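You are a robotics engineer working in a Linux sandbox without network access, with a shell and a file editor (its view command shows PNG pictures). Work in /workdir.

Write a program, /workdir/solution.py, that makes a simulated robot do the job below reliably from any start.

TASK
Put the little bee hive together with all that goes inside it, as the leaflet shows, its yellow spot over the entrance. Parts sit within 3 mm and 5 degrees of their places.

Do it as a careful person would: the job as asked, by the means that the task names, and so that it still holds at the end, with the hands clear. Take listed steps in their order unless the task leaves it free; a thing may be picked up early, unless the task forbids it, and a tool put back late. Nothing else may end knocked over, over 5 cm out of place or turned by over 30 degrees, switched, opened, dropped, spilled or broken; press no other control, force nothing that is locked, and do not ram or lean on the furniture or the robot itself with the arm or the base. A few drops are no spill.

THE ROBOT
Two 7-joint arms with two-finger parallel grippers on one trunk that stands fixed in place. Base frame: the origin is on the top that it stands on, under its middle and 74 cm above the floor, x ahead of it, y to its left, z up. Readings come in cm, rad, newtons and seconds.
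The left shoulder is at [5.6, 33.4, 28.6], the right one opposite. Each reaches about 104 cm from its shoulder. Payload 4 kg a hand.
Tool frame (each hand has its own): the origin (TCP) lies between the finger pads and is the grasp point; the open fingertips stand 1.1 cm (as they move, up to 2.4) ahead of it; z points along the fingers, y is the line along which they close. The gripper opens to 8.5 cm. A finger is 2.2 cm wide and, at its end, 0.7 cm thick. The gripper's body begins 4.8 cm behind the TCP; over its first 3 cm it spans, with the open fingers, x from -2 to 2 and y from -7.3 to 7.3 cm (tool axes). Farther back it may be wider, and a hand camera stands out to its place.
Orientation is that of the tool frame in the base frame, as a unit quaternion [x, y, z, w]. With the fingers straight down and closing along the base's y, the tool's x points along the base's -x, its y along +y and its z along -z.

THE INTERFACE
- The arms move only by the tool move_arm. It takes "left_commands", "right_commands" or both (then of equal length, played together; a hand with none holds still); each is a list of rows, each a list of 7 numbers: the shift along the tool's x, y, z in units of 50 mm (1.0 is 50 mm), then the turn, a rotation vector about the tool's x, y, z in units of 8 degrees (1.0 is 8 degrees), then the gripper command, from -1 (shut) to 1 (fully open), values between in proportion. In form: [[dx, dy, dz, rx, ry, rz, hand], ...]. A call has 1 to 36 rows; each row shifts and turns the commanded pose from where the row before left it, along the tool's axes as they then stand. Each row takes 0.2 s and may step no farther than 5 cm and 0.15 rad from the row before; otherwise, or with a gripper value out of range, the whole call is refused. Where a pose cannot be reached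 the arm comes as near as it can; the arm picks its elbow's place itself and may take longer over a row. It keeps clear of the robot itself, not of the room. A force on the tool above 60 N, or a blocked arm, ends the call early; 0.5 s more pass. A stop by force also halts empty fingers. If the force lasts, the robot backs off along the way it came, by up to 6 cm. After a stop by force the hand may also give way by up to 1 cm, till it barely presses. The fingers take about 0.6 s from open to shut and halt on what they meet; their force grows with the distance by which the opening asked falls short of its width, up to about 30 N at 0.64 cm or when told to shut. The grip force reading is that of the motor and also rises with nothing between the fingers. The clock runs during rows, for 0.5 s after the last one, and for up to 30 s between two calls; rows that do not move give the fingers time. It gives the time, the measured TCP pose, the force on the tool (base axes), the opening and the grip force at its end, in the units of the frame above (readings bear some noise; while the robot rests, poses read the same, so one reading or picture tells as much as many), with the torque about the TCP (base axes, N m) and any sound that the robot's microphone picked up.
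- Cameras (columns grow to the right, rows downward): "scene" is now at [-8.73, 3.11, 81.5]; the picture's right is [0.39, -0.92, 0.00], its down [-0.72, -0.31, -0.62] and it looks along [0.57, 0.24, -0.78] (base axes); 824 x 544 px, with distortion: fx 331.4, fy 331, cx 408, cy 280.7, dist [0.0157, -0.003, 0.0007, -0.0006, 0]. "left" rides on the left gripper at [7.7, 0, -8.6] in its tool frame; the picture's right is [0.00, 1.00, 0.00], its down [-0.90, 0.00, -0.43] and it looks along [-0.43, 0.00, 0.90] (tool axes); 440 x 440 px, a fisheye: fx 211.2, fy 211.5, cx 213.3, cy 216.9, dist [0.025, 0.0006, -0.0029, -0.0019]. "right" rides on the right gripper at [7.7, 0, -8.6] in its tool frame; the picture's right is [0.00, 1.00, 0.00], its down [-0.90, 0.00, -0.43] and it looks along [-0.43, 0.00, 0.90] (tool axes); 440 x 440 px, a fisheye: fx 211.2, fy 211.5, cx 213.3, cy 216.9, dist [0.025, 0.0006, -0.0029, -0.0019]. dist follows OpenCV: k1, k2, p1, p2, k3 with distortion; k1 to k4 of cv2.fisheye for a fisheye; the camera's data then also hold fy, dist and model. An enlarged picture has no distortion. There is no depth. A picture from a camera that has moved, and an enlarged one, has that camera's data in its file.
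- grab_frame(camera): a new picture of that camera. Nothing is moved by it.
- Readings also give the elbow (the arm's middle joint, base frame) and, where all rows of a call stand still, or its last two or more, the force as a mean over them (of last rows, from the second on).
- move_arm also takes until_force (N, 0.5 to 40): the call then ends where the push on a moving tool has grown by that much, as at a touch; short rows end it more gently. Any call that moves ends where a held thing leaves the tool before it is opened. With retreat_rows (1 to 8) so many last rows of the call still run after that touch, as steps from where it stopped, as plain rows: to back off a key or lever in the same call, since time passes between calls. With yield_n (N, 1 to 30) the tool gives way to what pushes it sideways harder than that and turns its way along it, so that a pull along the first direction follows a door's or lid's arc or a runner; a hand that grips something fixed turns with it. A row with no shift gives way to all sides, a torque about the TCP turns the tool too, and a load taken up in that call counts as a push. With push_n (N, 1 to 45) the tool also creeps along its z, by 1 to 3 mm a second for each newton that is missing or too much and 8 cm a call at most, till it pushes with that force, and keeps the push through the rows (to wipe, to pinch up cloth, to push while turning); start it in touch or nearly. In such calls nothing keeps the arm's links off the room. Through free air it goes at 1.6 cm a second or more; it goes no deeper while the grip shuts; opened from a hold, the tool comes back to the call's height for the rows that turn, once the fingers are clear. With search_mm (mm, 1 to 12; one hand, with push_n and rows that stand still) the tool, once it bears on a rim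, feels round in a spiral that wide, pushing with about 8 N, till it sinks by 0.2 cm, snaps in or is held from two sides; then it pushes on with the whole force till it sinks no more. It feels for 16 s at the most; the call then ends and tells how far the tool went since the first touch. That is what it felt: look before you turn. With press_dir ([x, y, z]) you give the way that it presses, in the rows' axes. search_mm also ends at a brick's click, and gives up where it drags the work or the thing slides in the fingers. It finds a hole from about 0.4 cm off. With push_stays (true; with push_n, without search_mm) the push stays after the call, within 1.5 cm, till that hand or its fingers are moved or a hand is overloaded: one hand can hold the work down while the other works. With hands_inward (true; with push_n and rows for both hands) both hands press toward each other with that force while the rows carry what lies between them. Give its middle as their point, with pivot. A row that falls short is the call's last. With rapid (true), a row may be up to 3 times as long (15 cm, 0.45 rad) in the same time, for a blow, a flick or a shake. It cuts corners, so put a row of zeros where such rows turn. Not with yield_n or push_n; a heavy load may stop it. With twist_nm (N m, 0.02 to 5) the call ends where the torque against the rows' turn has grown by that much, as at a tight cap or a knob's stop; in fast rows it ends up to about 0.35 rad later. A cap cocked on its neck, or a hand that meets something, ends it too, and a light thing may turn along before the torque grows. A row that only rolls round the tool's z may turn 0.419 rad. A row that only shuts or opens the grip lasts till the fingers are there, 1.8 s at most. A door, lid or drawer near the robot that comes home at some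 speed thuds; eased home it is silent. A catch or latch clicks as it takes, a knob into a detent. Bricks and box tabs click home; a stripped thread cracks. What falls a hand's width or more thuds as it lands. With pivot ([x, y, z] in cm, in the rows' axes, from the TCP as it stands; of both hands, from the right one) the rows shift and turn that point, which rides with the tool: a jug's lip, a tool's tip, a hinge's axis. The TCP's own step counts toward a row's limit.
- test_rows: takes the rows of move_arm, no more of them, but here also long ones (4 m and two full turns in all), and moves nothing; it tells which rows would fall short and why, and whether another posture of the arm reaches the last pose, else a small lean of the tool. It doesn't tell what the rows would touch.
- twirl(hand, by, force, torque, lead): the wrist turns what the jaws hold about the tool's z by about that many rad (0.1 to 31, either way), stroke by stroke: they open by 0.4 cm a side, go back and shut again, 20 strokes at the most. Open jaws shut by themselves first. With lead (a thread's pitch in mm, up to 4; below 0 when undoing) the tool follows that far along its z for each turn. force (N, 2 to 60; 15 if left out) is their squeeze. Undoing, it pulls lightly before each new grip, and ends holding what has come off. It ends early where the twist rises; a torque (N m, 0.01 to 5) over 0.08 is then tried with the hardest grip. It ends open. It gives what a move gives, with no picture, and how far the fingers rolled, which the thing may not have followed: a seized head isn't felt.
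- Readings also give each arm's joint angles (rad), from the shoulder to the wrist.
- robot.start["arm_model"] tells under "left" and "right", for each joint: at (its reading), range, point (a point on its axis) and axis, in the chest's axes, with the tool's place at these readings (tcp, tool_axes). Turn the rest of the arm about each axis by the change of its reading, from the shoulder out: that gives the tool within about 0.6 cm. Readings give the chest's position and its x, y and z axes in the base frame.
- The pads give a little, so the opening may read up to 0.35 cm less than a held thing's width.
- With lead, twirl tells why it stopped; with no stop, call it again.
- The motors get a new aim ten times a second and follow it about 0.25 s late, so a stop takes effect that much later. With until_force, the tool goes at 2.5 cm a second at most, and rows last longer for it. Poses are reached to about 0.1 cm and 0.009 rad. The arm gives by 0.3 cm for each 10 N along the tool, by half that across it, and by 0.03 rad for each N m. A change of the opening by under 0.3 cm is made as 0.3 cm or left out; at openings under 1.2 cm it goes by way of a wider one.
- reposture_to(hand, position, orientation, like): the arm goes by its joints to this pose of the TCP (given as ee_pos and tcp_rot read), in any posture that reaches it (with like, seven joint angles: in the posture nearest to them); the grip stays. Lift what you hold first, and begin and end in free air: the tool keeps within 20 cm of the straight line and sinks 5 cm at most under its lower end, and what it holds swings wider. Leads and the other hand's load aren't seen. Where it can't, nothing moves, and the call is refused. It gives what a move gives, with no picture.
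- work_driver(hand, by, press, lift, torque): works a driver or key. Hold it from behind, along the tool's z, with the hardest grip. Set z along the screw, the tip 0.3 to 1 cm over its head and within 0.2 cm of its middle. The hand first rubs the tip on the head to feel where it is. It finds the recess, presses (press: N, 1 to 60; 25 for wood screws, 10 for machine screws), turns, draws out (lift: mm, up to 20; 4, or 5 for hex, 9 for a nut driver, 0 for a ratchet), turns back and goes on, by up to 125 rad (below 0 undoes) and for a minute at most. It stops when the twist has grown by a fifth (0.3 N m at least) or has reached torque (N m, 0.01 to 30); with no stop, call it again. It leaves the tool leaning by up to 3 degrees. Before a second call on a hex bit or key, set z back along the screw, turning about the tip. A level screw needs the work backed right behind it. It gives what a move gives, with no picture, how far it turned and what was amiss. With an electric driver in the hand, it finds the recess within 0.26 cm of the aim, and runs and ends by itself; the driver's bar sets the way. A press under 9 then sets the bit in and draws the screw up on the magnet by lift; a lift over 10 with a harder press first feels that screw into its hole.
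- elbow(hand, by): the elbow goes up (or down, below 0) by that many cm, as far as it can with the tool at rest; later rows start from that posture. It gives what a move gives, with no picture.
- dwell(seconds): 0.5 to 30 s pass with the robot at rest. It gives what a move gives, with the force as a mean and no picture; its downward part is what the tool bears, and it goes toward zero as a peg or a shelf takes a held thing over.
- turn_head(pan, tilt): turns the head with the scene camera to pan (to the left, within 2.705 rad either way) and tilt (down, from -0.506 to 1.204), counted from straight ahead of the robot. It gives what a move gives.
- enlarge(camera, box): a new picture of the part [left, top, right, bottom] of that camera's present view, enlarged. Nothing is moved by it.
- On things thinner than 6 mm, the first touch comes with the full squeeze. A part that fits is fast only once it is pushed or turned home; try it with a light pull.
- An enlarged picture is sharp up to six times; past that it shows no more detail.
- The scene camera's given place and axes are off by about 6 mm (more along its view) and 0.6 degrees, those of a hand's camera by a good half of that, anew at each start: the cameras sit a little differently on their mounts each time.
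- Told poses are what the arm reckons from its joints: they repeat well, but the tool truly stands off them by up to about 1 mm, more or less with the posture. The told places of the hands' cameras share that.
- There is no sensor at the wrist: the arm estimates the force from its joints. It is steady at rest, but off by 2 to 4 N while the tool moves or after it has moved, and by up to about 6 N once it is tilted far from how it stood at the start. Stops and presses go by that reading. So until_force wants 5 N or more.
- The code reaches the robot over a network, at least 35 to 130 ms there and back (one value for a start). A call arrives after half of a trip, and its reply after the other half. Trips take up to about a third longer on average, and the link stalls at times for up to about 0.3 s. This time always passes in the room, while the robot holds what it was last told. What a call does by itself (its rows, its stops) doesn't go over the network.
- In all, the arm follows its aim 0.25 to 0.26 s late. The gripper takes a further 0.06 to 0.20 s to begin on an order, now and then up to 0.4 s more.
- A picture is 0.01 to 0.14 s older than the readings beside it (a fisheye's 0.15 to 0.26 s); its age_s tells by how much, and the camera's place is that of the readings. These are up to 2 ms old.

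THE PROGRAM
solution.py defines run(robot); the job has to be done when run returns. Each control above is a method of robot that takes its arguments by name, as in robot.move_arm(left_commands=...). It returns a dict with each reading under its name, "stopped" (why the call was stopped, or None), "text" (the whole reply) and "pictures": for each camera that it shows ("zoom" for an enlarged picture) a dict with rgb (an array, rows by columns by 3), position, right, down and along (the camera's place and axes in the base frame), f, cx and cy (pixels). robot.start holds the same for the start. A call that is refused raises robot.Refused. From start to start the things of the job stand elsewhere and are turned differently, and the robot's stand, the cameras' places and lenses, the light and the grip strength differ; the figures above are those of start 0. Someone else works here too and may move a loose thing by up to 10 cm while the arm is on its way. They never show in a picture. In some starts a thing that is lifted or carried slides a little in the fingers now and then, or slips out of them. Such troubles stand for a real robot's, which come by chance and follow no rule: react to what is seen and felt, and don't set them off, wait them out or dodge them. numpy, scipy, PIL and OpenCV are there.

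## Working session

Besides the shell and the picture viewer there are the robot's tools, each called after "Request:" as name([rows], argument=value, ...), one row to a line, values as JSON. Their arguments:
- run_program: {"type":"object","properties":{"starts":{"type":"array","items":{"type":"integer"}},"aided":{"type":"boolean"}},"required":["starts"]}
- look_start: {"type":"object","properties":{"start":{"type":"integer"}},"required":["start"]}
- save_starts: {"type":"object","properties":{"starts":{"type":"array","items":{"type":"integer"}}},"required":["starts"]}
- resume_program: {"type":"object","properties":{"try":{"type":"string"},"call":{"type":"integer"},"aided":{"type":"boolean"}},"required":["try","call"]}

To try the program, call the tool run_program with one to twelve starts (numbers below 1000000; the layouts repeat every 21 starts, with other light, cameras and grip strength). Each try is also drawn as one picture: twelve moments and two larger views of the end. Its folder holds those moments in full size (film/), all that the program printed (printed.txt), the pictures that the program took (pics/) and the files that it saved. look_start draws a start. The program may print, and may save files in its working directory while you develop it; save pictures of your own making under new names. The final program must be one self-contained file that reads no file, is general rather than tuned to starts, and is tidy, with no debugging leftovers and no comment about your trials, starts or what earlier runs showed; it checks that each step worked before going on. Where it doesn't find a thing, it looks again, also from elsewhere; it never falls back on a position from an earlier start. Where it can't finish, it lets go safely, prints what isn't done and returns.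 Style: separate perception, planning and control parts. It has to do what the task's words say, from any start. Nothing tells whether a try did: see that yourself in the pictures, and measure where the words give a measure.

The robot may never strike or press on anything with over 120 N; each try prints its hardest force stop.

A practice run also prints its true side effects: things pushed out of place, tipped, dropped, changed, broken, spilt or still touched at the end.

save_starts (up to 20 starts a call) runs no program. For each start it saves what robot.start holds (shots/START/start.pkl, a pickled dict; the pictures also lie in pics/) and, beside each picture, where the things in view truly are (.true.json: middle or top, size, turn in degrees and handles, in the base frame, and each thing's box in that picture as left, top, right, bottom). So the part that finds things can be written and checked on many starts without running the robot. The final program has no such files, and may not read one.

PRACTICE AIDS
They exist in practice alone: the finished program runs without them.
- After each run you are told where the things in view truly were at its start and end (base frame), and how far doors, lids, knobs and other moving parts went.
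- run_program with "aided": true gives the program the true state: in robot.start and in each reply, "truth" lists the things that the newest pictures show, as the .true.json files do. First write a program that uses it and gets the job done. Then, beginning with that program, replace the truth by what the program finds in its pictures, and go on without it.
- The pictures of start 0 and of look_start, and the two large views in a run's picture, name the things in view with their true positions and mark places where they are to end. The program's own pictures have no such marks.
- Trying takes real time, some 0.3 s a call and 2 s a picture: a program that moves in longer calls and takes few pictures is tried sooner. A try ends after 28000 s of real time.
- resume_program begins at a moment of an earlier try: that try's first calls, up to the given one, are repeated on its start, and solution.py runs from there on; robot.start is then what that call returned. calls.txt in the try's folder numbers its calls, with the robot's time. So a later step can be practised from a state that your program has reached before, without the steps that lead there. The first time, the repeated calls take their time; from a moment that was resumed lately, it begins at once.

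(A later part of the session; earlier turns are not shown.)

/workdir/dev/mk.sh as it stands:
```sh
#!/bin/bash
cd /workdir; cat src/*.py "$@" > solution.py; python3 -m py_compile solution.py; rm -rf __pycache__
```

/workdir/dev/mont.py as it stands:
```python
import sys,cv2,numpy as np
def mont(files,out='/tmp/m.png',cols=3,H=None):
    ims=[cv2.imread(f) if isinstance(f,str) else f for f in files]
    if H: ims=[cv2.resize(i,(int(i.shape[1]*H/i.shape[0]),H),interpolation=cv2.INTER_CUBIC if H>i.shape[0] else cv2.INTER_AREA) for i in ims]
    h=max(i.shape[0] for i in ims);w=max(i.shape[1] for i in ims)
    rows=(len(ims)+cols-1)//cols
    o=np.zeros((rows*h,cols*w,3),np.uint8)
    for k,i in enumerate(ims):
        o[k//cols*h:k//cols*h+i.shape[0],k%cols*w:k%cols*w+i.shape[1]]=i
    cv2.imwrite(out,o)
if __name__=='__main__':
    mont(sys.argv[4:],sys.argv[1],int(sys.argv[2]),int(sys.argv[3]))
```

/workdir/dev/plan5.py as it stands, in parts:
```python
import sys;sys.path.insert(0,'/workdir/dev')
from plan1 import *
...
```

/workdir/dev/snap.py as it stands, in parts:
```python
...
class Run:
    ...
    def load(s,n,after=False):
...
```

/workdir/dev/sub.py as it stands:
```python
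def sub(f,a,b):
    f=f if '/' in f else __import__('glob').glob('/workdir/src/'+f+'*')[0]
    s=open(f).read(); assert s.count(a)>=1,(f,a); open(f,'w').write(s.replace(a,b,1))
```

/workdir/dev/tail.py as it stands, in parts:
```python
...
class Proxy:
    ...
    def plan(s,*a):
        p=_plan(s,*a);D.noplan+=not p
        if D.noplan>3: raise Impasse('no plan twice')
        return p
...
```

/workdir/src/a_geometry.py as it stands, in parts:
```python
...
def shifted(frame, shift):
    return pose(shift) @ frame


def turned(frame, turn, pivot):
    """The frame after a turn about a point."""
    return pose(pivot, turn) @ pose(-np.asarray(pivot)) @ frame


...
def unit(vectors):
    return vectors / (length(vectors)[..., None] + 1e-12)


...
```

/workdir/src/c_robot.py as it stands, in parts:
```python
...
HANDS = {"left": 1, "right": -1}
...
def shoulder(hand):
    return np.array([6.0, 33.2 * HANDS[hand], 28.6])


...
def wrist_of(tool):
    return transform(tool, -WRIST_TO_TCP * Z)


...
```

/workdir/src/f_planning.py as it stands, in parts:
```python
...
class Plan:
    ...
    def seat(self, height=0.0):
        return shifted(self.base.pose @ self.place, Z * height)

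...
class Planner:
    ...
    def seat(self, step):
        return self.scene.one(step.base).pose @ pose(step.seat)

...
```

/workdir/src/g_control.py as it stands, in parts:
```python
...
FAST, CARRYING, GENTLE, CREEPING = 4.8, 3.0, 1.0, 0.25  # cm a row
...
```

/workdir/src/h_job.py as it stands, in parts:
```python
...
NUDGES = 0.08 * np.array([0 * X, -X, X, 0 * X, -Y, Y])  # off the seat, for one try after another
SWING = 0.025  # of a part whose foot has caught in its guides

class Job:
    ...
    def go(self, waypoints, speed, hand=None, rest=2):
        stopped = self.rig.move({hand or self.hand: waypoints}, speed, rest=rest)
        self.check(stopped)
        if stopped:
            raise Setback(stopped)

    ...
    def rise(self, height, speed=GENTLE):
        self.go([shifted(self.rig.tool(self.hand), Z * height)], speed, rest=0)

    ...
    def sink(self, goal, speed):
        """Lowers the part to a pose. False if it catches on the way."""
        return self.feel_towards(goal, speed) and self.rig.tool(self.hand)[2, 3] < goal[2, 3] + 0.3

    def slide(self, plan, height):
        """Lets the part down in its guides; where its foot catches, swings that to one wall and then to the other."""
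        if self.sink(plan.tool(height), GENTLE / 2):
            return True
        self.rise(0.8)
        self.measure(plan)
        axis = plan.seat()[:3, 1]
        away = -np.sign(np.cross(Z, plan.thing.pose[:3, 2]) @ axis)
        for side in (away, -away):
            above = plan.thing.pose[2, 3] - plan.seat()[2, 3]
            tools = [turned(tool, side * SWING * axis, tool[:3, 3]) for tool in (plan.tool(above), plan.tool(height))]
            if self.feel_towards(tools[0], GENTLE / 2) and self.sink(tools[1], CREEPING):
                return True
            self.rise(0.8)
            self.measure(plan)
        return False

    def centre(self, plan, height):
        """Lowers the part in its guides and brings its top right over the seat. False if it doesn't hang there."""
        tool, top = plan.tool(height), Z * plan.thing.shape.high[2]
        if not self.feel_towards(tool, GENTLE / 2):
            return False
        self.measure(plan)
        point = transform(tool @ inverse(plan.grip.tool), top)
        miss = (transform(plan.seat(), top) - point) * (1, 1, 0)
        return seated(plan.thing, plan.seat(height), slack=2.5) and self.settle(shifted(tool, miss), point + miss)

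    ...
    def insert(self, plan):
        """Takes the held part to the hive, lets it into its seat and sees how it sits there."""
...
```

```bash
cd /workdir; awk '$1>243 && $1<256' runs/018_start11/log.txt | cut -c1-190; awk '$1>135 && $1<156' runs/018_start11/log.txt | cut -c1-190;  grep -n 'excluder' runs/018_start11/log.txt | grep measure | cut -c1-75,130-200; grep -l "lower failed excluder" runs/*/log.txt
```

```text
 243.5   #30 measure True excluder [52.07 21.09  9.85] [   1.6    1.  -179.6] moved [0.07 0.08 0.03] ev 0.72 [0.88, 0.72, 0.68] hive 0.78 true [52.0, 21.0, 9.8] y90.0 t1 err [0.07 0.09 0.05]
 243.5    held miss [ 0.04 -0.06  1.7 ] tilt 1.2 turn 0.4 true [-0.08 -0.    1.65]
 246.6    feel True [0.14 0.01 0.02] F [-0.9  2.2 -0.1]
 248.4    feel True [0.07 0.03 0.04] F [0.2 2.5 0.4]
 248.4  slide True
 250.2    feel True [-0.05 -0.02  0.17] F [-0.8  2.1  3.7]
 250.2   #31 measure True excluder [52.  21.   8.2] [  0.7   0.2 179.9] moved [ 0.01 -0.02 -0.01] ev 0.69 [0.95, 0.66, 0.68] hive 0.79 true [51.9, 21.0, 8.2] y90.0 t1 err [0.1 0.  0. ] cpu 1
 250.2    held miss [ 0.06 -0.02  0.05] tilt 0.5 turn 0.0 true [-0.08  0.    0.05]
 250.2  lower True
 250.2  > let_go
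 254.9   #32 measure True excluder [52.   20.95  8.14] [ -0.2  -0.  179.7] moved [-0.06 -0.03 -0.01] ev 0.71 [0.85, 0.74, 0.72] hive 0.80 true [52.0, 20.9, 8.2] y90.0 t0 err [-0.    0.05 -0.
 254.9  inspect [ 0.05  0.05 -0.01] tilt 0.1 turn 0.2 true [-0.08 -0.1   0.05]
 254.9 ===== frame
 254.9  plan right [  0. -15.   0.] [ -0. -15.  -0.] w 1.4 open 3.4
 254.9  > pick
 136.0  grasped 1.2 28.8 F [-0.5 -0.3 -0.6]
 136.0  > carry
 137.4    feel True [ 0.   -0.01 -0.03] F [-0.7  1.1 -3.3]
 142.0   #13 measure True body [52.01 18.03 12.01] [ 0.7 -0.1  0.3] moved [0.   0.02 0.04] ev 0.83 [0.83, 0.84, 0.82] hive 0.75 true [52.0, 18.0, 12.0] y90.0 t1 err [0.01 0.03 0.01] cpu 1.1
 142.0    held miss [-0.01  0.04  3.51] tilt 0.7 turn 0.4 true [-0.06 -0.    3.46]
 145.3    feel True [ 0.05 -0.04  0.02] F [ 0.6 -0.3 -4.5]
 145.3   #14 measure True body [52.03 17.93 10.21] [-0.3  0.4 -0.2] moved [-0.03  0.   -0.03] ev 0.84 [0.83, 0.84, 0.84] hive 0.63 true [52.0, 17.9, 10.2] y90.0 t0 err [0.03 0.03 0.01] cpu 1
 145.3    held miss [-0.01 -0.06  1.71] tilt 0.5 turn 0.1 true [-0.06 -0.1   1.66]
 147.8    settle [ 0.04  0.04 -0.03] 0.008
 147.8  align True
 150.5    feel True [-0.05  0.05  0.12] F [-1.6  0.  -2.4]
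 150.5   #15 measure True body [52.01 18.03  8.49] [-0.  -0.1 -0.2] moved [ 0.02  0.01 -0.04] ev 0.82 [0.82, 0.83, 0.82] hive 0.57 true [52.0, 18.0, 8.5] y90.0 t0 err [ 0.01  0.03 -0.01] cpu
 150.5    held miss [-0.03  0.06 -0.01] tilt 0.1 turn 0.2 true [-0.06 -0.   -0.04]
 150.5  lower True
 150.5  > let_go
 155.3   #16 measure True body [52.03 18.03  8.47] [-0.   0.  -0.1] moved [-0.01  0.07 -0.03] ev 0.83 [0.8, 0.84, 0.85] hive 0.60 true [52.0, 18.0, 8.5] y90.0 t0 err [ 0.03  0.03 -0.03] cpu 
 155.3  inspect [ 0.    0.05 -0.03] tilt 0.0 turn 0.1 true [-0.06 -0.   -0.04]
 155.3 ===== excluder
 155.3  plan right [ -0. -23.  -0.] [ -0. -23.  -0.] w 0.4 open 2.4
 155.3  > pick
80: 177.2   #20 measure True excluder [52.11 21.18 22.04] [ -0.5  -0.4 179.ive 0.83 true [52.1, 21.2, 22.0] y90.0 t0 err [ 0.01 -0.02  0.04] cpu 1
83: 180.6   #21 measure True excluder [52.02 21.19 20.32] [ -0.4  -0.4 179.] hive 0.82 true [52.0, 21.2, 20.3] y90.0 t0 err [ 0.02 -0.01  0.02] cp
88: 185.4   #22 measure True excluder [51.92 21.1  19.5 ] [  0.8   0.  179.] hive 0.83 true [51.9, 21.1, 19.5] y90.0 t1 err [ 0.02  0.   -0.  ] cp
92: 188.9   #23 measure True excluder [51.81 21.13 20.35] [  0.5   0.6 180.] hive 0.83 true [51.8, 21.2, 20.4] y90.0 t1 err [ 0.01 -0.07 -0.05] cp
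99: 203.2   #24 measure True excluder [51.87 21.12  9.71] [ -0.5  -0.2 179. hive 0.79 true [51.9, 21.1, 9.7] y90.0 t0 err [-0.03  0.02  0.01] cpu 
103: 208.3   #25 measure True excluder [51.78 21.11  9.76] [  -1.4    1.4 -5] hive 0.80 true [51.8, 21.0, 9.8] y90.0 t1 err [-0.02  0.11 -0.04] cp
109: 215.9   #26 measure True excluder [51.66 21.11 10.25] [ -1.6   0.2 179] hive 0.78 true [51.7, 21.1, 10.3] y90.0 t1 err [-0.04  0.01 -0.05] cp
112: 215.9   #27 measure True excluder [51.64 21.12 10.28] [ -1.4  -0.  180] hive 0.77 true [51.7, 21.1, 10.3] y90.0 t1 err [-0.06  0.02 -0.02] cp
116: 223.8   #28 measure True excluder [51.87 20.98 20.44] [  0.1   0.4 1794] hive 0.82 true [51.9, 21.0, 20.5] y90.0 t1 err [-0.03 -0.02 -0.06] c
124: 238.4   #29 measure True excluder [51.82 21.03  9.7 ] [  -0.3   -0.4 -0.76] hive 0.79 true [51.8, 21.1, 9.7] y90.0 t1 err [ 0.02 -0.07  0.  ]
128: 243.5   #30 measure True excluder [52.07 21.09  9.85] [   1.6    1.  -8] hive 0.78 true [52.0, 21.0, 9.8] y90.0 t1 err [0.07 0.09 0.05] cpu 1
134: 250.2   #31 measure True excluder [52.  21.   8.2] [  0.7   0.2 179.9]hive 0.79 true [51.9, 21.0, 8.2] y90.0 t1 err [0.1 0.  0. ] cpu 1.3
138: 254.9   #32 measure True excluder [52.   20.95  8.14] [ -0.2  -0.  1792] hive 0.80 true [52.0, 20.9, 8.2] y90.0 t0 err [-0.    0.05 -0.06] cp
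runs/014_start4/log.txt
runs/015_start1008/log.txt
runs/015_start1010/log.txt
runs/018_start11/log.txt
```

```bash
cd /workdir; python3 - <<'E'
import sys,re; sys.path.insert(0,'/workdir/dev')
from sub import sub
s=open('src/h_job.py').read()
old=s[s.index('    def slide(self'):s.index('    def centre(self')]
new='''    def slide(self, plan, height):
        """Lets the part down in its guides; where its foot catches, swings that a little to either side."""
        goal = plan.tool(height)
        if self.sink(goal, GENTLE / 2):
            return True
        for swing in np.diff(SWINGS):
            self.rise(1.0)
            tool = self.rig.tool(self.hand)
            self.go([turned(tool, swing * plan.seat()[:3, 1], tool[:3, 3])], GENTLE)
            tool = self.rig.tool(self.hand)
            if self.sink(shifted(tool, Z * (goal - tool)[2, 3]), CREEPING):
                return True
        return False

'''
sub('h',old,new)
sub('h','SWING = 0.025  # of a part','SWINGS = (0, 0.014, -0.014, 0.026, -0.026)  # of a part')
E
dev/mk.sh dev/tail.py
```

```text
(no output)
```

Request:
run_program(starts=[1100,1101,1102,1103], aided=true)

```text
start 1100: the program ran to its end; ended at 1653 s after 659 calls; force stops 0; side effects: none; picture: runs/019_start1100/film.png
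truly, at the start (base frame, cm): entrance block middle [69.5, 8.5, 1.6], turned 90.0 degrees; hive body middle [49.5, -14.0, 5.9], turned 90.0 degrees; wax frame middle [66.5, -26.0, 6.0], turned 90.0 degrees; wax frame middle [66.5, -21.0, 6.0], turned 90.0 degrees; wax frame middle [66.5, -16.0, 6.0], turned 90.0 degrees; wax frame middle [66.5, -11.0, 6.0], turned 90.0 degrees; queen excluder middle [66.5, -6.0, 7.0], turned 90.0 degrees; frame feeder middle [67.0, 29.0, 4.7], turned 90.0 degrees; fondant block middle [68.0, 0.5, 4.3], turned 90.0 degrees; crown board middle [67.0, 45.0, 2.8], turned 90.0 degrees; queen cell plug middle [69.5, 17.0, 3.0], turned 90.0 degrees; feed hole cork middle [69.5, 22.2, 2.0], turned 90.0 degrees; hive roof middle [50.0, 42.0, 4.5], turned 90.0 degrees; hive leaflet middle [29.3, 21.5, 13.3], turned 90.0 degrees; hive floor middle [53.3, 13.0, 2.7], turned 90.0 degrees; hive board middle [58.0, 13.0, 1.8], turned 90.0 degrees
truly, at the end (base frame, cm): hive body middle [52.0, 13.0, 8.5], turned 90.0 degrees; wax frame middle [66.5, -16.0, 6.0], turned 90.0 degrees; wax frame middle [66.5, -12.7, 5.9], turned 90.0 degrees; queen excluder middle [66.7, -10.1, 7.4], turned 90.0 degrees; hive roof middle [52.1, 12.9, 16.3], turned 90.0 degrees; hive leaflet middle [29.3, 21.5, 13.3], turned 90.0 degrees; hive floor middle [53.3, 13.0, 2.7], turned 90.0 degrees; hive board middle [58.0, 13.0, 1.8], turned 90.0 degrees
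The hive is together.
t 1653 pics 338 cpu 741
98 INJECT block 2 at [66.46, 8.5, 9.08]
112 found block [69.06  8.43  1.6 ] [   0.     0.  -178.9] rr [-0.04 -0.07  0.  ]
238 INJECT excluder 6 at [66.19, -6.09, 26.3]
253 found excluder [ 66.73 -10.21   7.34] [43.9 -0.  -0. ] rr [ 0.03 -0.11 -0.06]
253 no plan
253 shove excluder None
298 found excluder [ 66.76 -10.27   7.35] [43.9 -0.1  0. ] rr [ 0.06 -0.17 -0.05]
298 no plan
298 shove excluder None
336 found excluder [ 66.75 -10.29   7.36] [43.9 -0.   0. ] rr [ 0.05 -0.19 -0.04]
336 no plan
336 shove excluder None
382 found excluder [ 66.71 -10.2    7.35] [43.9  0.   0. ] rr [ 0.01 -0.1  -0.05]
382 no plan
382 Impasse build_in no plan twice
382 SKIP excluder
382 no plan
382 shove frame None
426 found frame [ 66.57 -16.14   5.95] [-0.   0.   0.1] rr [ 0.07 -0.14 -0.05]
426 no plan
426 shove frame None
455 found frame [ 66.55 -21.15   5.95] [-0.  -0.   0.1] rr [ 0.05 -0.15 -0.05]
514 no plan
514 shove frame None
530 found frame [ 66.56 -16.15   5.95] [   0.    -0.  -179.9] rr [ 0.06 -0.15 -0.05]
530 no plan
530 shove frame None
575 found frame [ 66.57 -16.15   5.95] [-0.   0.   0.1] rr [ 0.07 -0.15 -0.05]
575 no plan
575 shove frame None
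604 found frame [ 66.56 -16.17   5.95] [-0.  0.  0.] rr [ 0.06 -0.17 -0.05]
604 no plan
604 Impasse build_in no plan twice
604 SKIP frame
642 INJECT frame 5 at [66.52, -26.06, 27.75]
658 #43 trace_hive True [-0.12  0.07  0.  ]
658 found frame [ 66.69 -24.5    5.88] [   0.1  -31.7 -177.1] rr [ 0.09 -0.1  -0.02]
738 Setback pick the part is not where it was
758 #54 trace_hive True [-0.14  0.06 -0.  ]
758 found frame [ 85.57 -17.4    7.86] [ 93.9  74.1 -10.2] rr [19.07 -1.4   1.86]

start 1101: the program ran to its end; ended at 1112 s after 600 calls; force stops 0; side effects: none; picture: runs/019_start1101/film.png
truly, at the start (base frame, cm): entrance block middle [69.5, 13.5, 1.6], turned 90.0 degrees; hive body middle [49.5, -9.0, 5.9], turned 90.0 degrees; wax frame middle [66.5, -21.0, 6.0], turned 90.0 degrees; wax frame middle [66.5, -16.0, 6.0], turned 90.0 degrees; wax frame middle [66.5, -11.0, 6.0], turned 90.0 degrees; wax frame middle [66.5, -6.0, 6.0], turned 90.0 degrees; queen excluder middle [66.5, -1.0, 7.0], turned 90.0 degrees; frame feeder middle [67.0, 34.0, 4.7], turned 90.0 degrees; fondant block middle [68.0, 5.5, 4.3], turned 90.0 degrees; crown board middle [67.0, 50.0, 2.8], turned 90.0 degrees; queen cell plug middle [69.5, 22.0, 3.0], turned 90.0 degrees; feed hole cork middle [69.5, 27.2, 2.0], turned 90.0 degrees; hive roof middle [50.0, 47.0, 4.5], turned 90.0 degrees; hive leaflet middle [28.3, 26.0, 13.3], turned 84.0 degrees; hive floor middle [53.3, 18.0, 2.7], turned 90.0 degrees; hive board middle [58.0, 18.0, 1.8], turned 90.0 degrees
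truly, at the end (base frame, cm): hive body middle [52.0, 18.0, 8.5], turned 90.0 degrees; hive roof middle [52.1, 18.0, 16.3], turned 90.0 degrees; hive leaflet middle [28.3, 26.0, 13.3], turned 84.0 degrees; hive floor middle [53.3, 18.0, 2.7], turned 90.0 degrees; hive board middle [58.0, 18.0, 1.8], turned 90.0 degrees
The hive is together.
t 1112 pics 299 cpu 363
97 INJECT block 1 at [68.58, 13.55, 9.13]
112 found block [69.5  13.45  1.6 ] [   0.     0.  -179.5] rr [-0.   -0.05 -0.  ]
452 INJECT feeder 10 at [59.47, 28.87, 25.07]
466 found feeder [60.4  33.26  3.2 ] [  12.4 -120.8 -121.3] rr [-0.1  -0.04  0.2 ]
542 handed over feeder
602 INJECT fondant 15 at [53.9, 21.42, 24.46]
621 found fondant [56.7  18.47 17.84] [0.3 0.2 2.9] rr [ 0.   -0.03  0.04]
699 INJECT crown 2 at [60.93, 50.03, 15.88]
713 found crown [66.64 50.09  2.75] [ 0.  -0.   0.4] rr [-0.06 -0.01 -0.05]
788 INJECT cork 3 at [69.45, 27.23, 16.06]
803 found cork [69.33 27.1   1.95] [ 0.  0. -0.] rr [-0.07  0.1  -0.05]
870 INJECT plug 3 at [69.43, 21.98, 18.12]
889 found plug [69.42 22.08  2.97] [ 2.   2.6 -0. ] rr [-0.08  0.08 -0.03]
931 Setback lower the part sits badly in the fingers
952 found plug [69.59 21.84  2.96] [-4.7 -1.9 -0.1] rr [-0.01 -0.06 -0.04]
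1031 INJECT roof 12 at [50.49, 39.49, 27.71]
1044 found roof [50.35 42.41  4.5 ] [0.  0.  0.2] rr [-0.05  0.01  0.  ]

start 1102: the program ran to its end; ended at 1942 s after 880 calls; force stops 0; side effects: hv roof on the floor; picture: runs/019_start1102/film.png
truly, at the start (base frame, cm): entrance block middle [69.5, 8.5, 1.6], turned 90.0 degrees; hive body middle [49.5, -14.0, 5.9], turned 90.0 degrees; wax frame middle [66.5, -26.0, 6.0], turned 90.0 degrees; wax frame middle [66.5, -21.0, 6.0], turned 90.0 degrees; wax frame middle [66.5, -16.0, 6.0], turned 90.0 degrees; wax frame middle [66.5, -11.0, 6.0], turned 90.0 degrees; queen excluder middle [66.5, -6.0, 7.0], turned 90.0 degrees; frame feeder middle [67.0, 29.0, 4.7], turned 90.0 degrees; fondant block middle [68.0, 0.5, 4.3], turned 90.0 degrees; crown board middle [67.0, 45.0, 2.8], turned 90.0 degrees; queen cell plug middle [69.5, 17.0, 3.0], turned 90.0 degrees; feed hole cork middle [69.5, 22.2, 2.0], turned 90.0 degrees; hive roof middle [50.0, 42.0, 4.5], turned 90.0 degrees; hive leaflet middle [28.2, 22.1, 13.3], turned 94.0 degrees; hive floor middle [53.3, 13.0, 2.7], turned 90.0 degrees; hive board middle [58.0, 13.0, 1.8], turned 90.0 degrees
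truly, at the end (base frame, cm): hive body middle [52.0, 12.9, 8.5], turned 90.0 degrees; crown board middle [51.9, 12.8, 15.4], turned 90.0 degrees; queen cell plug middle [51.8, 10.0, 14.7], turned 102.0 degrees; feed hole cork middle [51.9, 18.0, 16.2], turned 180.0 degrees; hive roof middle [108.1, 64.1, -66.8], turned -43.0 degrees; hive leaflet middle [28.2, 22.1, 13.3], turned 94.0 degrees; hive floor middle [53.3, 13.0, 2.7], turned 90.0 degrees
 1942 pics 433 cpu 716
96 INJECT block 1 at [68.43, 8.64, 9.04]
109 found block [69.21  8.64  1.6 ] [   0.     0.  -179.5] rr [-0.09  0.14  0.  ]
236 INJECT excluder 11 at [60.36, 2.68, 29.34]
250 found excluder [52.84  1.61  5.96] [ 124.   -18.2 -125.8] rr [-0.16  0.01 -0.04]
250 no plan
250 shove excluder ('right', array([45.19,  0.23,  3.49]), array([49.79,  0.23,  3.49]))
314 found excluder [56.88  1.83  5.87] [ 121.5  -16.5 -122.9] rr [-0.12  0.03 -0.03]
348 Setback grasp the part is not between the fingers
359 found excluder [56.91  1.82  5.9 ] [ 121.6  -16.4 -122.8] rr [-0.09  0.02  0.  ]
394 Setback grasp the part is not between the fingers
409 found excluder [56.86  1.81  5.86] [ 121.6  -16.4 -122.9] rr [-0.14  0.01 -0.04]
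447 Setback grasp the part is not between the fingers
466 found excluder [56.91  1.91  5.85] [ 121.7  -16.5 -122.7] rr [-0.09  0.11 -0.05]
497 Setback grasp the part is not between the fingers
508 found excluder [56.95  1.9   5.85] [ 121.7  -16.4 -122.7] rr [-0.05  0.1  -0.05]
586 handed over excluder
642 INJECT frame 15 at [55.32, 7.68, 27.84]
656 found frame [57.26  4.78 18.51] [0.1 0.1 0.4] rr [-0.14 -0.02 -0.09]
737 INJECT frame 3 at [66.4, -15.97, 25.01]
755 found frame [ 66.4  -16.01   5.95] [-0.  -0.   0.8] rr [-0.1  -0.01 -0.05]
915 INJECT feeder 8 at [62.09, 28.7, 25.02]
925 found feeder [63.17 30.2   4.65] [ -0.   -0.  179.7] rr [-0.13  0.1  -0.05]
1007 INJECT fondant 20 at [51.58, 18.88, 24.52]
1022 found fondant [52.04 18.97 10.61] [   0.1    2.4 -178.9] rr [-0.16  0.07 -0.09]
1066 INJECT crown 27 at [45.65, 12.93, 21.39]
1089 found crown [51.4  13.01 15.89] [-0.  -4.3 -0.1] rr [-0.1   0.11  0.09]
1162 INJECT cork 12 at [59.17, 19.84, 23.22]
1172 found cork [61.65 20.38  3.16] [-0.2  0.4  0. ] rr [-0.15  0.18 -0.04]
1205 Setback grasp the part is not between the fingers
1221 found cork [61.61 20.39  3.17] [-0.4  4.   0. ] rr [-0.19  0.19 -0.03]
1253 Setback grasp the part is not between the fingers
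1273 found cork [61.65 20.39  3.14] [ 0.1  0.8 -0. ] rr [-0.15  0.19 -0.06]
1353 INJECT plug 2 at [69.35, 16.98, 15.38]
1363 found plug [69.32 16.97  3.11] [-1.4  0.7  0. ] rr [-0.18  0.07  0.11]
1440 INJECT roof 16 at [51.12, 23.16, 27.74]
1523 found roof [54.85 46.16  4.5 ] [-179.5   12.8   -0. ] rr [-0.25  0.06  0.  ]
1596 handed over roof
1625 lower failed roof [-0.07 -0.05  1.07] tilt 0.2 turn 0.0
1644 lower failed roof [-0.07 -0.13  1.07] tilt 0.4 turn 0.0
1660 lower failed roof [-0.09 -0.16  1.06] tilt 0.3 turn 0.2

start 1103: the program ran to its end; ended at 558 s after 237 calls; force stops 1, the hardest at 78 N; side effects: none; picture: runs/019_start1103/film.png
truly, at the start (base frame, cm): entrance block middle [69.5, 13.5, 1.6], turned 90.0 degrees; hive body middle [49.5, -9.0, 5.9], turned 90.0 degrees; wax frame middle [66.5, -21.0, 6.0], turned 90.0 degrees; wax frame middle [66.5, -16.0, 6.0], turned 90.0 degrees; wax frame middle [66.5, -11.0, 6.0], turned 90.0 degrees; wax frame middle [66.5, -6.0, 6.0], turned 90.0 degrees; queen excluder middle [66.5, -1.0, 7.0], turned 90.0 degrees; frame feeder middle [67.0, 34.0, 4.7], turned 90.0 degrees; fondant block middle [68.0, 5.5, 4.3], turned 90.0 degrees; crown board middle [67.0, 50.0, 2.8], turned 90.0 degrees; queen cell plug middle [69.5, 22.0, 3.0], turned 90.0 degrees; feed hole cork middle [69.5, 27.2, 2.0], turned 90.0 degrees; hive roof middle [50.0, 47.0, 4.5], turned 90.0 degrees; hive leaflet middle [29.6, 25.3, 13.3], turned 89.0 degrees; hive floor middle [53.3, 18.0, 2.7], turned 90.0 degrees; hive board middle [58.0, 18.0, 1.8], turned 90.0 degrees
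truly, at the end (base frame, cm): entrance block middle [58.6, 9.4, 2.8], turned 98.0 degrees; hive body middle [52.2, 13.0, 8.5], turned 98.0 degrees; wax frame middle [66.5, -21.0, 6.0], turned 90.0 degrees; wax frame middle [66.5, -16.0, 6.0], turned 90.0 degrees; wax frame middle [52.2, 12.1, 14.7], turned 98.0 degrees; wax frame middle [51.9, 14.4, 9.4], turned 98.0 degrees; queen excluder middle [51.8, 16.1, 8.2], turned 98.0 degrees; frame feeder middle [67.0, 34.0, 4.7], turned 90.0 degrees; fondant block middle [68.0, 5.5, 4.3], turned 90.0 degrees; crown board middle [67.0, 50.0, 2.8], turned 90.0 degrees; queen cell plug middle [69.5, 22.0, 3.0], turned 90.0 degrees; feed hole cork middle [69.5, 27.2, 2.0], turned 90.0 degrees; hive roof middle [50.0, 47.0, 4.5], turned 90.0 degrees; hive floor middle [53.5, 13.3, 2.7], turned 97.0 degrees
Stopped: the frame could not be brought to its seat. Not in place: frame, frame, frame, feeder, fondant, crown, cork, plug, roof.
The hands could not go back to their posts: there is no way for the hand.
t 558 pics 109 cpu 224
108 INJECT block 8 at [57.7, 13.6, 8.61]
122 found block [57.63 13.89  3.45] [13.7 -2.9 -0.9] rr [-0.07 -0.01 -0.05]
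251 INJECT excluder 20 at [51.25, 21.17, 28.35]
266 found excluder [51.31 21.14 16.15] [  0.2 -48.8  -0.2] rr [-0.19 -0.06 -0.05]
266 Setback pick there is no way for the hand
313 found excluder [51.47 21.17 16.19] [-74.4  -0.1 163.8] rr [-0.03 -0.03 -0.01]
452 INJECT frame 21 at [51.35, 16.62, 28.03]
464 found frame [51.63 17.42 14.61] [  49.9  -81.  -123.6] rr [-0.07  0.02  0.01]
497 Setback go stopped in row 22 (left hand): the force on the tool passed its limit at 78 N (the readings are fro
505 Setback search there is no way for the hand
508 Setback search there is no way for the hand
510 Setback search there is no way for the hand
512 Setback search there is no way for the hand
514 Setback search there is no way for the hand
516 Setback search there is no way for the hand
530 #44 trace_hive True [ 0.22 -4.97 -0.  ]
530 found frame [52.05 12.06 14.7 ] [  53.5  -80.8 -110.9] rr [-0.15 -0.04  0.  ]
554 Setback pick there is no way for the hand
558 Setback search there is no way for the hand
558 Impasse build_in the frame could not be brought to its seat
558 SKIP frame
```

```bash
cd /workdir; awk '$1>440 && $1<512' runs/019_start1103/log.txt | cut -c1-230; awk '$1>250 && $1<316' runs/019_start1103/log.txt | cut -c1-200; grep -n . runs/019_start1103/calls.txt | tail -62 | head -30 | cut -c1-200
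```

```text
 441.9    feel True [ 0.02 -0.05  0.1 ] F [-0.9  0.1  0.8]
 441.9   #42 confirm True frame [ 66.32 -11.09   5.95] [ -0.    0.  179.9] moved [-0.01 -0.04 -0.  ] ev 0.85 [0.93, 0.83]  true [66.5, -11.0, 6.0] y90.0 t0 err [-0.18 -0.09 -0.05] cpu 0.7
 444.0  grasped 1.4 33.8 F [-1.   0.2  1. ]
 444.0  > carry
 445.5    feel True [0.07 0.02 0.02] F [-0.6 -0.4 -1.6]
 452.5 !! INJECT frame 21 at [51.35, 16.62, 28.03]
 452.5 !! Setback go the part slipped out
 452.5  > back_off
 455.1  > search
 456.2 !! SHORT go left [ 1.41 -7.65 -3.73] 11.55
 464.5   #43 recover True frame [51.63 17.42 14.61] [  49.9  -81.  -123.6] moved [-0.2  0.8  5.2] ev 0.82 [0.72, 0.79, 0.87, 0.9]  true [51.7, 17.4, 14.6] y90.0 t73 err [-0.07  0.02  0.01] cpu 19.5
 464.5 !! found frame [51.63 17.42 14.61] [  49.9  -81.  -123.6] rr [-0.07  0.02  0.01]
 464.5  plan left [23.  0. 44.] [-22.   8.  96.] w 1.5 open 3.5 TAKER [43.77 13.17 38.29] [ 33. -65. 133.] [ -0. -23.  -0.]
 464.5  > pick
 497.0    stop: stopped in row 22 (left hand): the force on the tool passed its limit at 78 N (the reading [[-0.3, 0.3, 4.1]]
 497.0 !! Setback go stopped in row 22 (left hand): the force on the tool passed its limit at 78 N (the readings are from after the stop); the commanded pose is now the measured one
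 497.0  > back_off
 499.5  > search
 505.2 !! SHORT go left [  1.94  -4.38 -12.41] 24.72
 505.2 !! Setback search there is no way for the hand
 505.2  > back_off
 507.5  > search
 507.5 !! Setback search there is no way for the hand
 507.5  > back_off
 509.6  > search
 509.6 !! Setback search there is no way for the hand
 509.6  > back_off
 511.7  > search
 511.7 !! Setback search there is no way for the hand
 511.7  > back_off
 250.9 !! INJECT excluder 20 at [51.25, 21.17, 28.35]
 250.9 !! Setback go the part slipped out
 250.9  > back_off
 253.7  > search
 266.4   #24 recover True excluder [51.31 21.14 16.15] [  0.2 -48.8  -0.2] moved [-0.6  -0.04  7.94] ev 0.74 [0.79, 0.73, 0.7, 0.72]  true [51.5, 21.2, 16.2] y90.0 t49 err [-0.19 -0.06 -0.05] cpu 22.0
 266.4 !! found excluder [51.31 21.14 16.15] [  0.2 -48.8  -0.2] rr [-0.19 -0.06 -0.05]
 266.4  plan left [  0. -41.  -0.] [ 0.  8. -0.] w 0.4 open 2.4
 266.4  > pick
 266.4 !! Setback pick there is no way for the hand
 266.4  > back_off
 291.8  > search
 313.3   #25 recover True excluder [51.47 21.17 16.19] [-74.4  -0.1 163.8] moved [0.17 0.02 0.04] ev 0.73 [0.82, 0.79, 0.64, 0.71]  true [51.5, 21.2, 16.2] y90.0 t49 err [-0.03 -0.03 -0.01] cpu 22.0
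 313.3 !! found excluder [51.47 21.17 16.19] [-74.4  -0.1 163.8] rr [-0.03 -0.03 -0.01]
 313.3  plan left [  0. -41.  -0.] [ 0.  8. -0.] w 0.4 open 2.4
 313.3  > pick
176:176 416.4 s move_arm
177:177 421.4 s move_arm
178:178 422.7 s move_arm
179:179 422.9 s grab_frame
180:180 423.0 s enlarge
181:181 423.2 s enlarge
182:182 425.8 s move_arm
183:183 426.9 s move_arm
184:184 428.9 s move_arm
185:185 429.2 s grab_frame
186:186 429.4 s enlarge
187:187 429.6 s enlarge
188:188 432.5 s move_arm
189:189 436.6 s move_arm
190:190 436.8 s enlarge
191:191 436.9 s enlarge
192:192 438.7 s move_arm
193:193 441.9 s move_arm
194:194 442.1 s enlarge
195:195 442.2 s enlarge
196:196 444.0 s move_arm
197:197 445.5 s move_arm
198:198 451.0 s move_arm
199:199 452.5 s move_arm
200:200 453.9 s move_arm
201:201 455.1 s move_arm
202:202 456.2 s move_arm
203:203 459.0 s move_arm
204:204 459.1 s enlarge
205:205 464.5 s move_arm
```

View /workdir/runs/019_start1103/film.png

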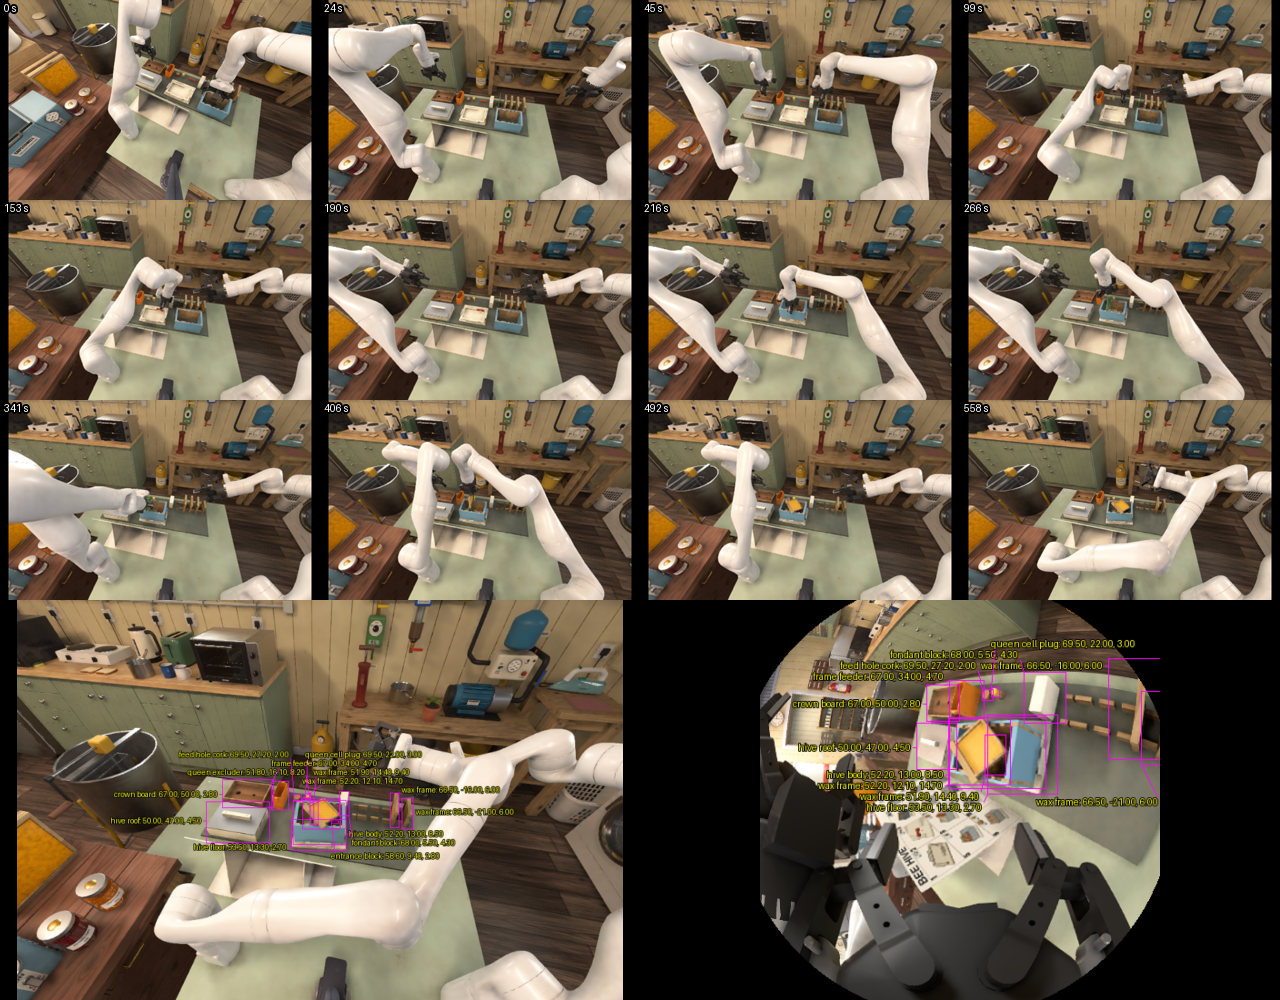

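```bash
cd /workdir; export OMP_NUM_THREADS=1; cat > /tmp/el.py <<'E'
exec(open('/workdir/dev/snap.py').read().split("if __name__")[0])
def swivel(hand,tool,elbow):
    way=unit(wrist_of(tool)-shoulder(hand));up=unit(Z-way*way[2]);out=np.cross(up,way)*HANDS[hand]
    e=elbow-shoulder(hand);return np.degrees(np.arctan2(e@out,e@up))
for run in sys.argv[1:]:
    S=pickle.load(open('/workdir/runs/'+run+'/snaps.pkl','rb'));print(run)
    for k,h in enumerate(HANDS):
        out=[];last=None
        for d in S:
            m=d['views'][-1];sw=swivel(h,m['tools'][h],m['limbs'][20*k])
            if last is None or abs(sw-last)>9: out.append('%d:%d'%(d['t'],sw));last=sw
        print('  ',h,' '.join(out))
E
python3 /tmp/el.py 019_start110{0,1,2,3} 018_start{8,9,10,11}; awk '$1>312 && $1<400' runs/019_start1103/log.txt | grep -v '#' | cut -c1-200
```

```text
019_start1100
   left 23:2 46:14 91:23 112:-8 187:17 922:5 1144:-10 1203:0 1386:-13 1410:2
   right 23:2 46:21 187:5 226:20 336:33 426:16 454:34 478:23 603:35 630:25 758:16 802:33 869:13 895:32 1014:11 1118:45
019_start1101
   left 22:2 45:14 111:-9 184:17 437:3 585:-12 688:0 713:-24 824:-14 951:-26 973:-12 1018:-2 1068:-18
   right 22:2 45:22 184:4 219:14 391:24 437:49 518:16 585:64
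019_start1102
   left 22:3 44:14 109:-7 147:22 465:10 508:-5 540:34 567:8 594:32 627:71 683:39 725:72 898:40 925:22 948:41 990:72 1089:34 1116:15 1149:42 1172:20 1199:42 1220:28 1247:42 1363:25 1384:38 1425:56 1452:19 1486:31 1523:20 1553:40 1575:99 1607:70
   right 22:2 44:21 186:5 222:20 359:34 385:22 440:56 540:23 594:43 627:19 683:29 725:15 755:6 791:15 898:25 990:4 1050:13 1575:39 1607:-5 1767:10 1811:0
019_start1103
   left 23:2 46:14 93:-13 197:19 341:-12 348:-21 358:-33 391:-50 530:-89
   right 23:2 46:21 212:33 234:10 313:36 391:10 464:24
018_start8
   left 22:2 45:13 91:-11 130:16 375:4 477:-16 516:-1 532:-12 560:0 644:9
   right 22:2 45:20 152:30 164:11 375:30 421:6 477:21
018_start9
   left 21:3 43:15 459:4 492:-8 533:7
   right 21:2 43:21 123:5 161:14 304:23 402:47
018_start10
   left 20:2 42:14 89:-12 127:14 367:2 462:-17 503:-2 579:-12
   right 20:2 42:20 141:29 162:11 367:30 413:6 462:21
018_start11
   left 21:2 43:14 90:-14 127:13 429:0 514:-14 554:0 647:11
   right 21:2 43:21 142:32 162:10 429:34
 313.3 !! found excluder [51.47 21.17 16.19] [-74.4  -0.1 163.8] rr [-0.03 -0.03 -0.01]
 313.3  plan left [  0. -41.  -0.] [ 0.  8. -0.] w 0.4 open 2.4
 313.3  > pick
 348.2    feel True [-0.01  0.1   0.03] F [-0.8  0.1  0.9]
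 350.6  grasped 0.36 29.2 F [-0.2 -0.4  0.5]
 350.6  > carry
 353.8    feel True [-0.05 -0.09  0.05] F [ 0.   0.6 -1.1]
 358.4    held miss [ 0.11 -0.07 13.68] tilt 0.8 turn 0.2 true [-0.1  -0.   13.65]
 362.0    feel True [ 0.03 -0.01 -0.  ] F [ 0.8 -0.7 -1.3]
 362.0    held miss [-0.    0.05 12.15] tilt 0.6 turn 0.4 true [-0.   -0.1  12.15]
 364.9    settle [ 0.01 -0.01 -0.01] 0.004
 364.9  align True
 367.1    feel True [ 0.02 -0.01  0.05] F [ 2.1 -0.5 -1.4]
 374.0    feel True [-0.02 -0.06  0.01] F [ 2.2 -0.9 -1.4]
 374.0  slide True
 375.8    feel True [ 0.04 -0.03  0.11] F [ 0.  -0.1  2.2]
 375.8    held miss [-0.01 -0.18 -0.04] tilt 1.5 turn 0.2 true [-0.   -0.1  -0.05]
 375.8  lower True
 375.8  > let_go
 380.9  inspect [-0.02 -0.14 -0.03] tilt 1.7 turn 0.2 true [-0.   -0.1   0.05]
 380.9 ===== frame
 380.9  plan right [ -0. -15.  -0.] [ -0. -15.  -0.] w 1.4 open 3.4
 380.9  > pick
 386.4 !! SHORT go left [ 1.44 -7.57 -3.9 ] 11.67
 396.6    feel True [ 0.05 -0.1   0.03] F [-0.1 -1.   2.1]
 398.9  grasped 1.4 33.8 F [ 0.  -1.2  2.1]
 398.9  > carry
```

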